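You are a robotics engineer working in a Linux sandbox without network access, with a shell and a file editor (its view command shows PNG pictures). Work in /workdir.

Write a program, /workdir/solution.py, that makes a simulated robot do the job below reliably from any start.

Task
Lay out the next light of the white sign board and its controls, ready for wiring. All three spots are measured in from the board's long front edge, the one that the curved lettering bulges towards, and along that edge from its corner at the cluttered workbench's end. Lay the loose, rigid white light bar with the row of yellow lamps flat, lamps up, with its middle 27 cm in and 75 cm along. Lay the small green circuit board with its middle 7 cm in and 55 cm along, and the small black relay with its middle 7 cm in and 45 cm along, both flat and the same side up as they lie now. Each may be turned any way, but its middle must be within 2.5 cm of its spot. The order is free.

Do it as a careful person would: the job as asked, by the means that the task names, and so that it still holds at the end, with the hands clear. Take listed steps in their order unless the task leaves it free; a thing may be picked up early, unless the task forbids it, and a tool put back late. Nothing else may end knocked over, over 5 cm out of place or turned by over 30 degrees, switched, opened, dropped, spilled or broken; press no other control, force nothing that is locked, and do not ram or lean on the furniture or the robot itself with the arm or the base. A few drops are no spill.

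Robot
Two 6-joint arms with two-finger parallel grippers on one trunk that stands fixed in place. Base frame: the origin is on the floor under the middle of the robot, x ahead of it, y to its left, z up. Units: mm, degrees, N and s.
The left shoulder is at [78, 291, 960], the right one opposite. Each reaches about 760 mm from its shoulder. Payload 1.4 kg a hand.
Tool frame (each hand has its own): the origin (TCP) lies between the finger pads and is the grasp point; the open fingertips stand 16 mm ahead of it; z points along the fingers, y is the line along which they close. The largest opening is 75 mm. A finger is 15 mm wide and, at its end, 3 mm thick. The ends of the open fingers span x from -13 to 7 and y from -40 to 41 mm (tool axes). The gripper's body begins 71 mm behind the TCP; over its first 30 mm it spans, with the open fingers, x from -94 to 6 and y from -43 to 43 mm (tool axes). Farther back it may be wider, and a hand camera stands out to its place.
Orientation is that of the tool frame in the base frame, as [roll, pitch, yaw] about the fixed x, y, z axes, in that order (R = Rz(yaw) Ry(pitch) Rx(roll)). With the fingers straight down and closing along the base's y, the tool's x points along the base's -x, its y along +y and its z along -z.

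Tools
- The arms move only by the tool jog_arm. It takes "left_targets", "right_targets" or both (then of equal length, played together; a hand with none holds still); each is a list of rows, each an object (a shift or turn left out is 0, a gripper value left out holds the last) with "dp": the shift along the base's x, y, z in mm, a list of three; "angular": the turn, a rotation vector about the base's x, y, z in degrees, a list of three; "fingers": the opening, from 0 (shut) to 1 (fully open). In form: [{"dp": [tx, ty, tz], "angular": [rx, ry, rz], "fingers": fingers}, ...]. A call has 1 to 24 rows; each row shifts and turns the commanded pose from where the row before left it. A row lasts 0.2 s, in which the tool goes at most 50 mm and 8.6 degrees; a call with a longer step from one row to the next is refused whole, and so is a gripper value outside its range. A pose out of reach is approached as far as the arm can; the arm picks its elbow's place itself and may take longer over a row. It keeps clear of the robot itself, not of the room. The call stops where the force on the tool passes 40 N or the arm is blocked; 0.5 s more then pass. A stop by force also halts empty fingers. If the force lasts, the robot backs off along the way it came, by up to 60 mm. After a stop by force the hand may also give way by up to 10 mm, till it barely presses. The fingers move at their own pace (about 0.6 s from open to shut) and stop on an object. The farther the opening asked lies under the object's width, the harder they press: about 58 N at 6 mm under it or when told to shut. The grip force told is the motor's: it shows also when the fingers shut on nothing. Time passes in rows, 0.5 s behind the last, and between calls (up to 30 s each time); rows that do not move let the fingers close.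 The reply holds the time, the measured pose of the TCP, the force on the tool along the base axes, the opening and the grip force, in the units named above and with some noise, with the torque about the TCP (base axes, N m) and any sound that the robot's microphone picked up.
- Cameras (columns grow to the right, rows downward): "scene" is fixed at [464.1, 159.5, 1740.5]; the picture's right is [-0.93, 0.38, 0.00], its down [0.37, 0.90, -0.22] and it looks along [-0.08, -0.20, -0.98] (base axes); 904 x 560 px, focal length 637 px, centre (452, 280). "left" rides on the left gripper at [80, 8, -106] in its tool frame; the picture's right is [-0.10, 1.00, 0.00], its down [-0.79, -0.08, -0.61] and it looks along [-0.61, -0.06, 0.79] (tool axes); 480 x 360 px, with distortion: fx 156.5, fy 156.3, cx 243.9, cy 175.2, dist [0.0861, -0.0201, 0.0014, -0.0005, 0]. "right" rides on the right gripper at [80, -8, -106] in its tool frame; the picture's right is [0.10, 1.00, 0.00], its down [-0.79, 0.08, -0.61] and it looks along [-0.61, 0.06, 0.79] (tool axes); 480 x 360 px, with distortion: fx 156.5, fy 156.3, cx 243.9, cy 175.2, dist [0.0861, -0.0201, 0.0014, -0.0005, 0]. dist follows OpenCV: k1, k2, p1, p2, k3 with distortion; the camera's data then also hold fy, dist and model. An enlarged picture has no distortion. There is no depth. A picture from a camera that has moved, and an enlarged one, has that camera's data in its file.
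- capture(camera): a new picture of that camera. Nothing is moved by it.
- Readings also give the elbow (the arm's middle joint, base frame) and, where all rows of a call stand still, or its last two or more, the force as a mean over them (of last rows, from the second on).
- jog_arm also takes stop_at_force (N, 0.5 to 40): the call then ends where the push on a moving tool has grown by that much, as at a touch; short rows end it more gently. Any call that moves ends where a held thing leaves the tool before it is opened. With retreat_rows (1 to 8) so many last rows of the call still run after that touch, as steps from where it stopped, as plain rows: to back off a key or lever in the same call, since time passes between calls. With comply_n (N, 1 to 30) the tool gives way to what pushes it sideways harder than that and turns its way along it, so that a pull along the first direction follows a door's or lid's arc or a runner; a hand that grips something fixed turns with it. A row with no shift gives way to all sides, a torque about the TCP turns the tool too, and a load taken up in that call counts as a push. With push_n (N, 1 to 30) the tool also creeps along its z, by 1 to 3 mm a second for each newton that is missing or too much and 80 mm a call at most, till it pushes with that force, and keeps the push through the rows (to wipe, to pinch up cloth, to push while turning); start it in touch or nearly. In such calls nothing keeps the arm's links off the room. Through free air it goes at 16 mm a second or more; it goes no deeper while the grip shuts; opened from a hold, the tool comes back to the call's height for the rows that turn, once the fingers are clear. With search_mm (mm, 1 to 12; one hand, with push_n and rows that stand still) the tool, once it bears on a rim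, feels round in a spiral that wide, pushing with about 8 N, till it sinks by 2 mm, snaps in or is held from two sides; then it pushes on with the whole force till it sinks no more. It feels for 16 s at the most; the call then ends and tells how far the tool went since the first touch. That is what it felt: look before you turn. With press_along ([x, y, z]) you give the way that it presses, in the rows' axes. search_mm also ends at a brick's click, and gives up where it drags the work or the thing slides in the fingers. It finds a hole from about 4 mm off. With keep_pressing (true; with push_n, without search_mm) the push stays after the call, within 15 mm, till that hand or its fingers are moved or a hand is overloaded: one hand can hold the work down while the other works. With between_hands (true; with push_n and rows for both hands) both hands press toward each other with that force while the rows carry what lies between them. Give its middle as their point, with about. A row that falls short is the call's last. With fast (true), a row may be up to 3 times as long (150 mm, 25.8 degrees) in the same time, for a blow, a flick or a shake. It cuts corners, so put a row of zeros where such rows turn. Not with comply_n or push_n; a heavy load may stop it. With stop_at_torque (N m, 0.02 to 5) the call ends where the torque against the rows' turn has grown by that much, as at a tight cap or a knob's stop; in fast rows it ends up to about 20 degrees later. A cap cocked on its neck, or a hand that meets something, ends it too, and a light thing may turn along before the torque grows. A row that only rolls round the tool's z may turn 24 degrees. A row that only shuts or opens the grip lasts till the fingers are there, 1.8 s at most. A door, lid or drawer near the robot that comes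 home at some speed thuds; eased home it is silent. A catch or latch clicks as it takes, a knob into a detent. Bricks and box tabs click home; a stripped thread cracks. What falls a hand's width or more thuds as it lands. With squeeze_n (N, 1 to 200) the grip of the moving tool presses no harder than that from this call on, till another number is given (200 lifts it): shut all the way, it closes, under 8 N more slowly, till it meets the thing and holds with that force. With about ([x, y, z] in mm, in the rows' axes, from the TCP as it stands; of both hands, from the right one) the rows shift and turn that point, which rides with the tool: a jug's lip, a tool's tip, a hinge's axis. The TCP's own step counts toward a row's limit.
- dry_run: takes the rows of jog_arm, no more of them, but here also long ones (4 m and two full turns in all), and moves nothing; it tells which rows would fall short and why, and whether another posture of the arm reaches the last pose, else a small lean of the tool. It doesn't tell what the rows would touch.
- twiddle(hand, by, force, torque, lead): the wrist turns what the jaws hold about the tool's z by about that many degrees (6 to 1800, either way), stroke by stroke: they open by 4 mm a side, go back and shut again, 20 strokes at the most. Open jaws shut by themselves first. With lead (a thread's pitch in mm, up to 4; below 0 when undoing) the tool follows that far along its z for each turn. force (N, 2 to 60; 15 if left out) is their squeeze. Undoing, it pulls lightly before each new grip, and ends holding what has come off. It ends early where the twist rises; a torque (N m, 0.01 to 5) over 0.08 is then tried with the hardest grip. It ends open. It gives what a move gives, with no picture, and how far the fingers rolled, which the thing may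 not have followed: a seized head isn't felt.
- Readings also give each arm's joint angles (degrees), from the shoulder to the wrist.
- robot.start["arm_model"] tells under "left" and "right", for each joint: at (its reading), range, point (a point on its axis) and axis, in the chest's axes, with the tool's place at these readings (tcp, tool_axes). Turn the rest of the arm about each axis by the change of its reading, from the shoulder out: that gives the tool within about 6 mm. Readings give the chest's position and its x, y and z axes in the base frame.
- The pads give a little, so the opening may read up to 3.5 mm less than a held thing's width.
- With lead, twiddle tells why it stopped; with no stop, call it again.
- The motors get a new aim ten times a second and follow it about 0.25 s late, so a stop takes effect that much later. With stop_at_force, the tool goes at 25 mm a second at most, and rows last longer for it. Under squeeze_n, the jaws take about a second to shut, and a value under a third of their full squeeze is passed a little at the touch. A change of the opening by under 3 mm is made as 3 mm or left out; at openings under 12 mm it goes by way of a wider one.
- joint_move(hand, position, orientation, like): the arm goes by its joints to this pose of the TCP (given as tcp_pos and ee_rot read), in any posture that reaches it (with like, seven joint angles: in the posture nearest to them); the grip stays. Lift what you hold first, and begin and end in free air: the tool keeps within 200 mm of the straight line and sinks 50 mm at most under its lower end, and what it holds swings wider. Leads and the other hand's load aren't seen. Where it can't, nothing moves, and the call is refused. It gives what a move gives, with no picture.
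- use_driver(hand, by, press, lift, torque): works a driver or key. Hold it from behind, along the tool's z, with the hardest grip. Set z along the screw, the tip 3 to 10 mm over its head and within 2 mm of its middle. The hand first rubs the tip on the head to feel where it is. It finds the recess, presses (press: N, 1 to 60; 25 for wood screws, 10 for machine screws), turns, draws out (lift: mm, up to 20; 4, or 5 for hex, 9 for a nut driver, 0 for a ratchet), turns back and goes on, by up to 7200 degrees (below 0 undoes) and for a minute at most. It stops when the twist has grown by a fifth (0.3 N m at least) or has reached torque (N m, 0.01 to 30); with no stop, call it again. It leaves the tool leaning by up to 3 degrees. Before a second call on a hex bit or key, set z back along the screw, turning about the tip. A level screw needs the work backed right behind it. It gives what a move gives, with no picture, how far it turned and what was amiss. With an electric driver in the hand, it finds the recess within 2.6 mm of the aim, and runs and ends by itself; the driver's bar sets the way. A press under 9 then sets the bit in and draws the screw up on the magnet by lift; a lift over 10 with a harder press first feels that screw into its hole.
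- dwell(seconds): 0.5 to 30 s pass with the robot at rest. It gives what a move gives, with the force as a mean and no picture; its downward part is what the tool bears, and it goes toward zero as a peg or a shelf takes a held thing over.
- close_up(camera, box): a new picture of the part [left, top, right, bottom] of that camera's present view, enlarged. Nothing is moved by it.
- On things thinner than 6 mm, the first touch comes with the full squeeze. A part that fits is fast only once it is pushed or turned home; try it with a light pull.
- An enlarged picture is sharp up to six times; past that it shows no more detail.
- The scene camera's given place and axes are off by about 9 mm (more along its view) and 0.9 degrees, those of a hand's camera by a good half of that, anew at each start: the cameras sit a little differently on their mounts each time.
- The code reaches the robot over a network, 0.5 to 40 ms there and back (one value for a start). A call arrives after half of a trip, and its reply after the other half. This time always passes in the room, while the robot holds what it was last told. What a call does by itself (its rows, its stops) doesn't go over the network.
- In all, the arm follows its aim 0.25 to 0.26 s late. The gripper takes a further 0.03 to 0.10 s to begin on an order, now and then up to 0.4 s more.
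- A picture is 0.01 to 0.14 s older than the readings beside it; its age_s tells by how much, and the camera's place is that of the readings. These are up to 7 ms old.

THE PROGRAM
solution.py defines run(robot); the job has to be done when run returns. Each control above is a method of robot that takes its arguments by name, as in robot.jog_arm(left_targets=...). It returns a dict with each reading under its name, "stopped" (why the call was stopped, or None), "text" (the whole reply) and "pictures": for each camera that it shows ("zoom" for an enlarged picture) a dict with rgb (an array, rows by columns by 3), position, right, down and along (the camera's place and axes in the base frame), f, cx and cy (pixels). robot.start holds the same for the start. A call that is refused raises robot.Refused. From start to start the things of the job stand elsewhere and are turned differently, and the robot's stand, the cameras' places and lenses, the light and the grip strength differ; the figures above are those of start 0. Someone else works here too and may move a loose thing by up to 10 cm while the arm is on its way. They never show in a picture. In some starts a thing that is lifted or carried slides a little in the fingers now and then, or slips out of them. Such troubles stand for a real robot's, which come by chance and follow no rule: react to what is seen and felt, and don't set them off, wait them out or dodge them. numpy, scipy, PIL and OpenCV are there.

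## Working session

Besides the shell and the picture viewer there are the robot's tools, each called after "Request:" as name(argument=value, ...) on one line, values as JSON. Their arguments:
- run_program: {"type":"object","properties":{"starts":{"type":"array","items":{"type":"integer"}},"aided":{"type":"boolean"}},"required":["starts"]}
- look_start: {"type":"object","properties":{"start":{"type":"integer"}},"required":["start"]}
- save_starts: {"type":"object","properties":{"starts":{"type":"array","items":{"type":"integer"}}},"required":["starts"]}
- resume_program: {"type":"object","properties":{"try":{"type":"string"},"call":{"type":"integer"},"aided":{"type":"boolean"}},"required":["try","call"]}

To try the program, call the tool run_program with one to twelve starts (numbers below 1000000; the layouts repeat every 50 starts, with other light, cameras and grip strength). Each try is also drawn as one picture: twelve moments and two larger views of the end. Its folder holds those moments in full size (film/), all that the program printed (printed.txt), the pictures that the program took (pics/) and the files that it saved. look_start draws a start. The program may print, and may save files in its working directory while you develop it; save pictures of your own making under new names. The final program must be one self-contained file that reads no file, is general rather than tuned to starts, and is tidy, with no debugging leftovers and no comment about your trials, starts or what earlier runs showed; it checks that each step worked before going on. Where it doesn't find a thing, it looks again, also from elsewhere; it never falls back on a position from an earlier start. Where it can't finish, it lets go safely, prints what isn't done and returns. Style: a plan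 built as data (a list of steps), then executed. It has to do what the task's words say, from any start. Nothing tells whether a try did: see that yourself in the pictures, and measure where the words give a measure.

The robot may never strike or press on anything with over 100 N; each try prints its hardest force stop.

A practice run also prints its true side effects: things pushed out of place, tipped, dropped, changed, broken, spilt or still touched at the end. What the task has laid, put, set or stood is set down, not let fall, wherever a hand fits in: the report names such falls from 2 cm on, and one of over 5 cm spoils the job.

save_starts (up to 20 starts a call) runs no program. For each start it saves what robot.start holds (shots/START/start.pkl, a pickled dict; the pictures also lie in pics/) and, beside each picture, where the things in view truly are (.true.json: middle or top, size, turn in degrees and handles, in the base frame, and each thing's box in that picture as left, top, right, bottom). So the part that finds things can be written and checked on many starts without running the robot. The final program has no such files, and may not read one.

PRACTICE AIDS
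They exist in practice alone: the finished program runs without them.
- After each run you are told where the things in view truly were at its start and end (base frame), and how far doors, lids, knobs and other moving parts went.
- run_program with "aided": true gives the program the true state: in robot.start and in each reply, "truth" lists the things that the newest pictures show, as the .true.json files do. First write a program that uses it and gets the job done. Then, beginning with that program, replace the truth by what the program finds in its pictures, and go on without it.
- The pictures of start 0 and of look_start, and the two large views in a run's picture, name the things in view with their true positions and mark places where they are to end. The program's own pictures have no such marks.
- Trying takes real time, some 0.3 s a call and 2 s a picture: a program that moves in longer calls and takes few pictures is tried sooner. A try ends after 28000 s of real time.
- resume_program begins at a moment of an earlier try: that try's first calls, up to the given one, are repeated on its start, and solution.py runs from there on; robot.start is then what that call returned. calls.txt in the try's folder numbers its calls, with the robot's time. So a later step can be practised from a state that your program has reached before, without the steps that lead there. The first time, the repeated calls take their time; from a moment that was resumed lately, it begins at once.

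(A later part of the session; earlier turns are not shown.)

View /workdir/my/slips.png

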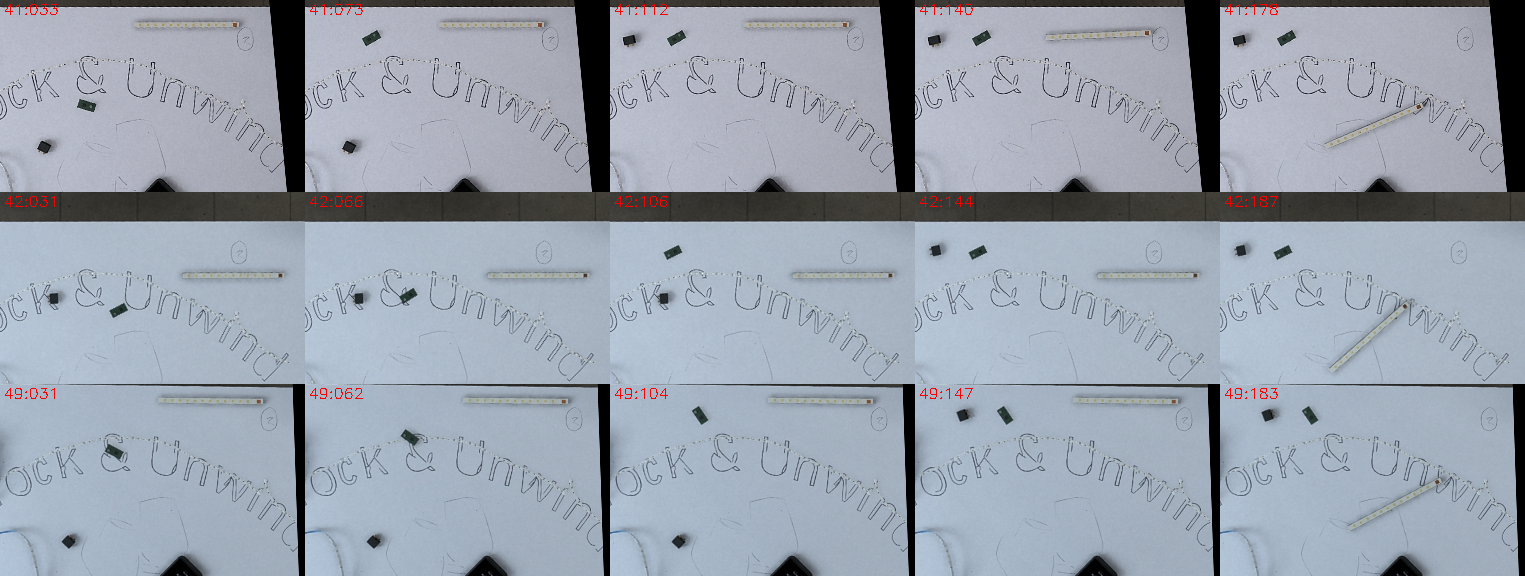

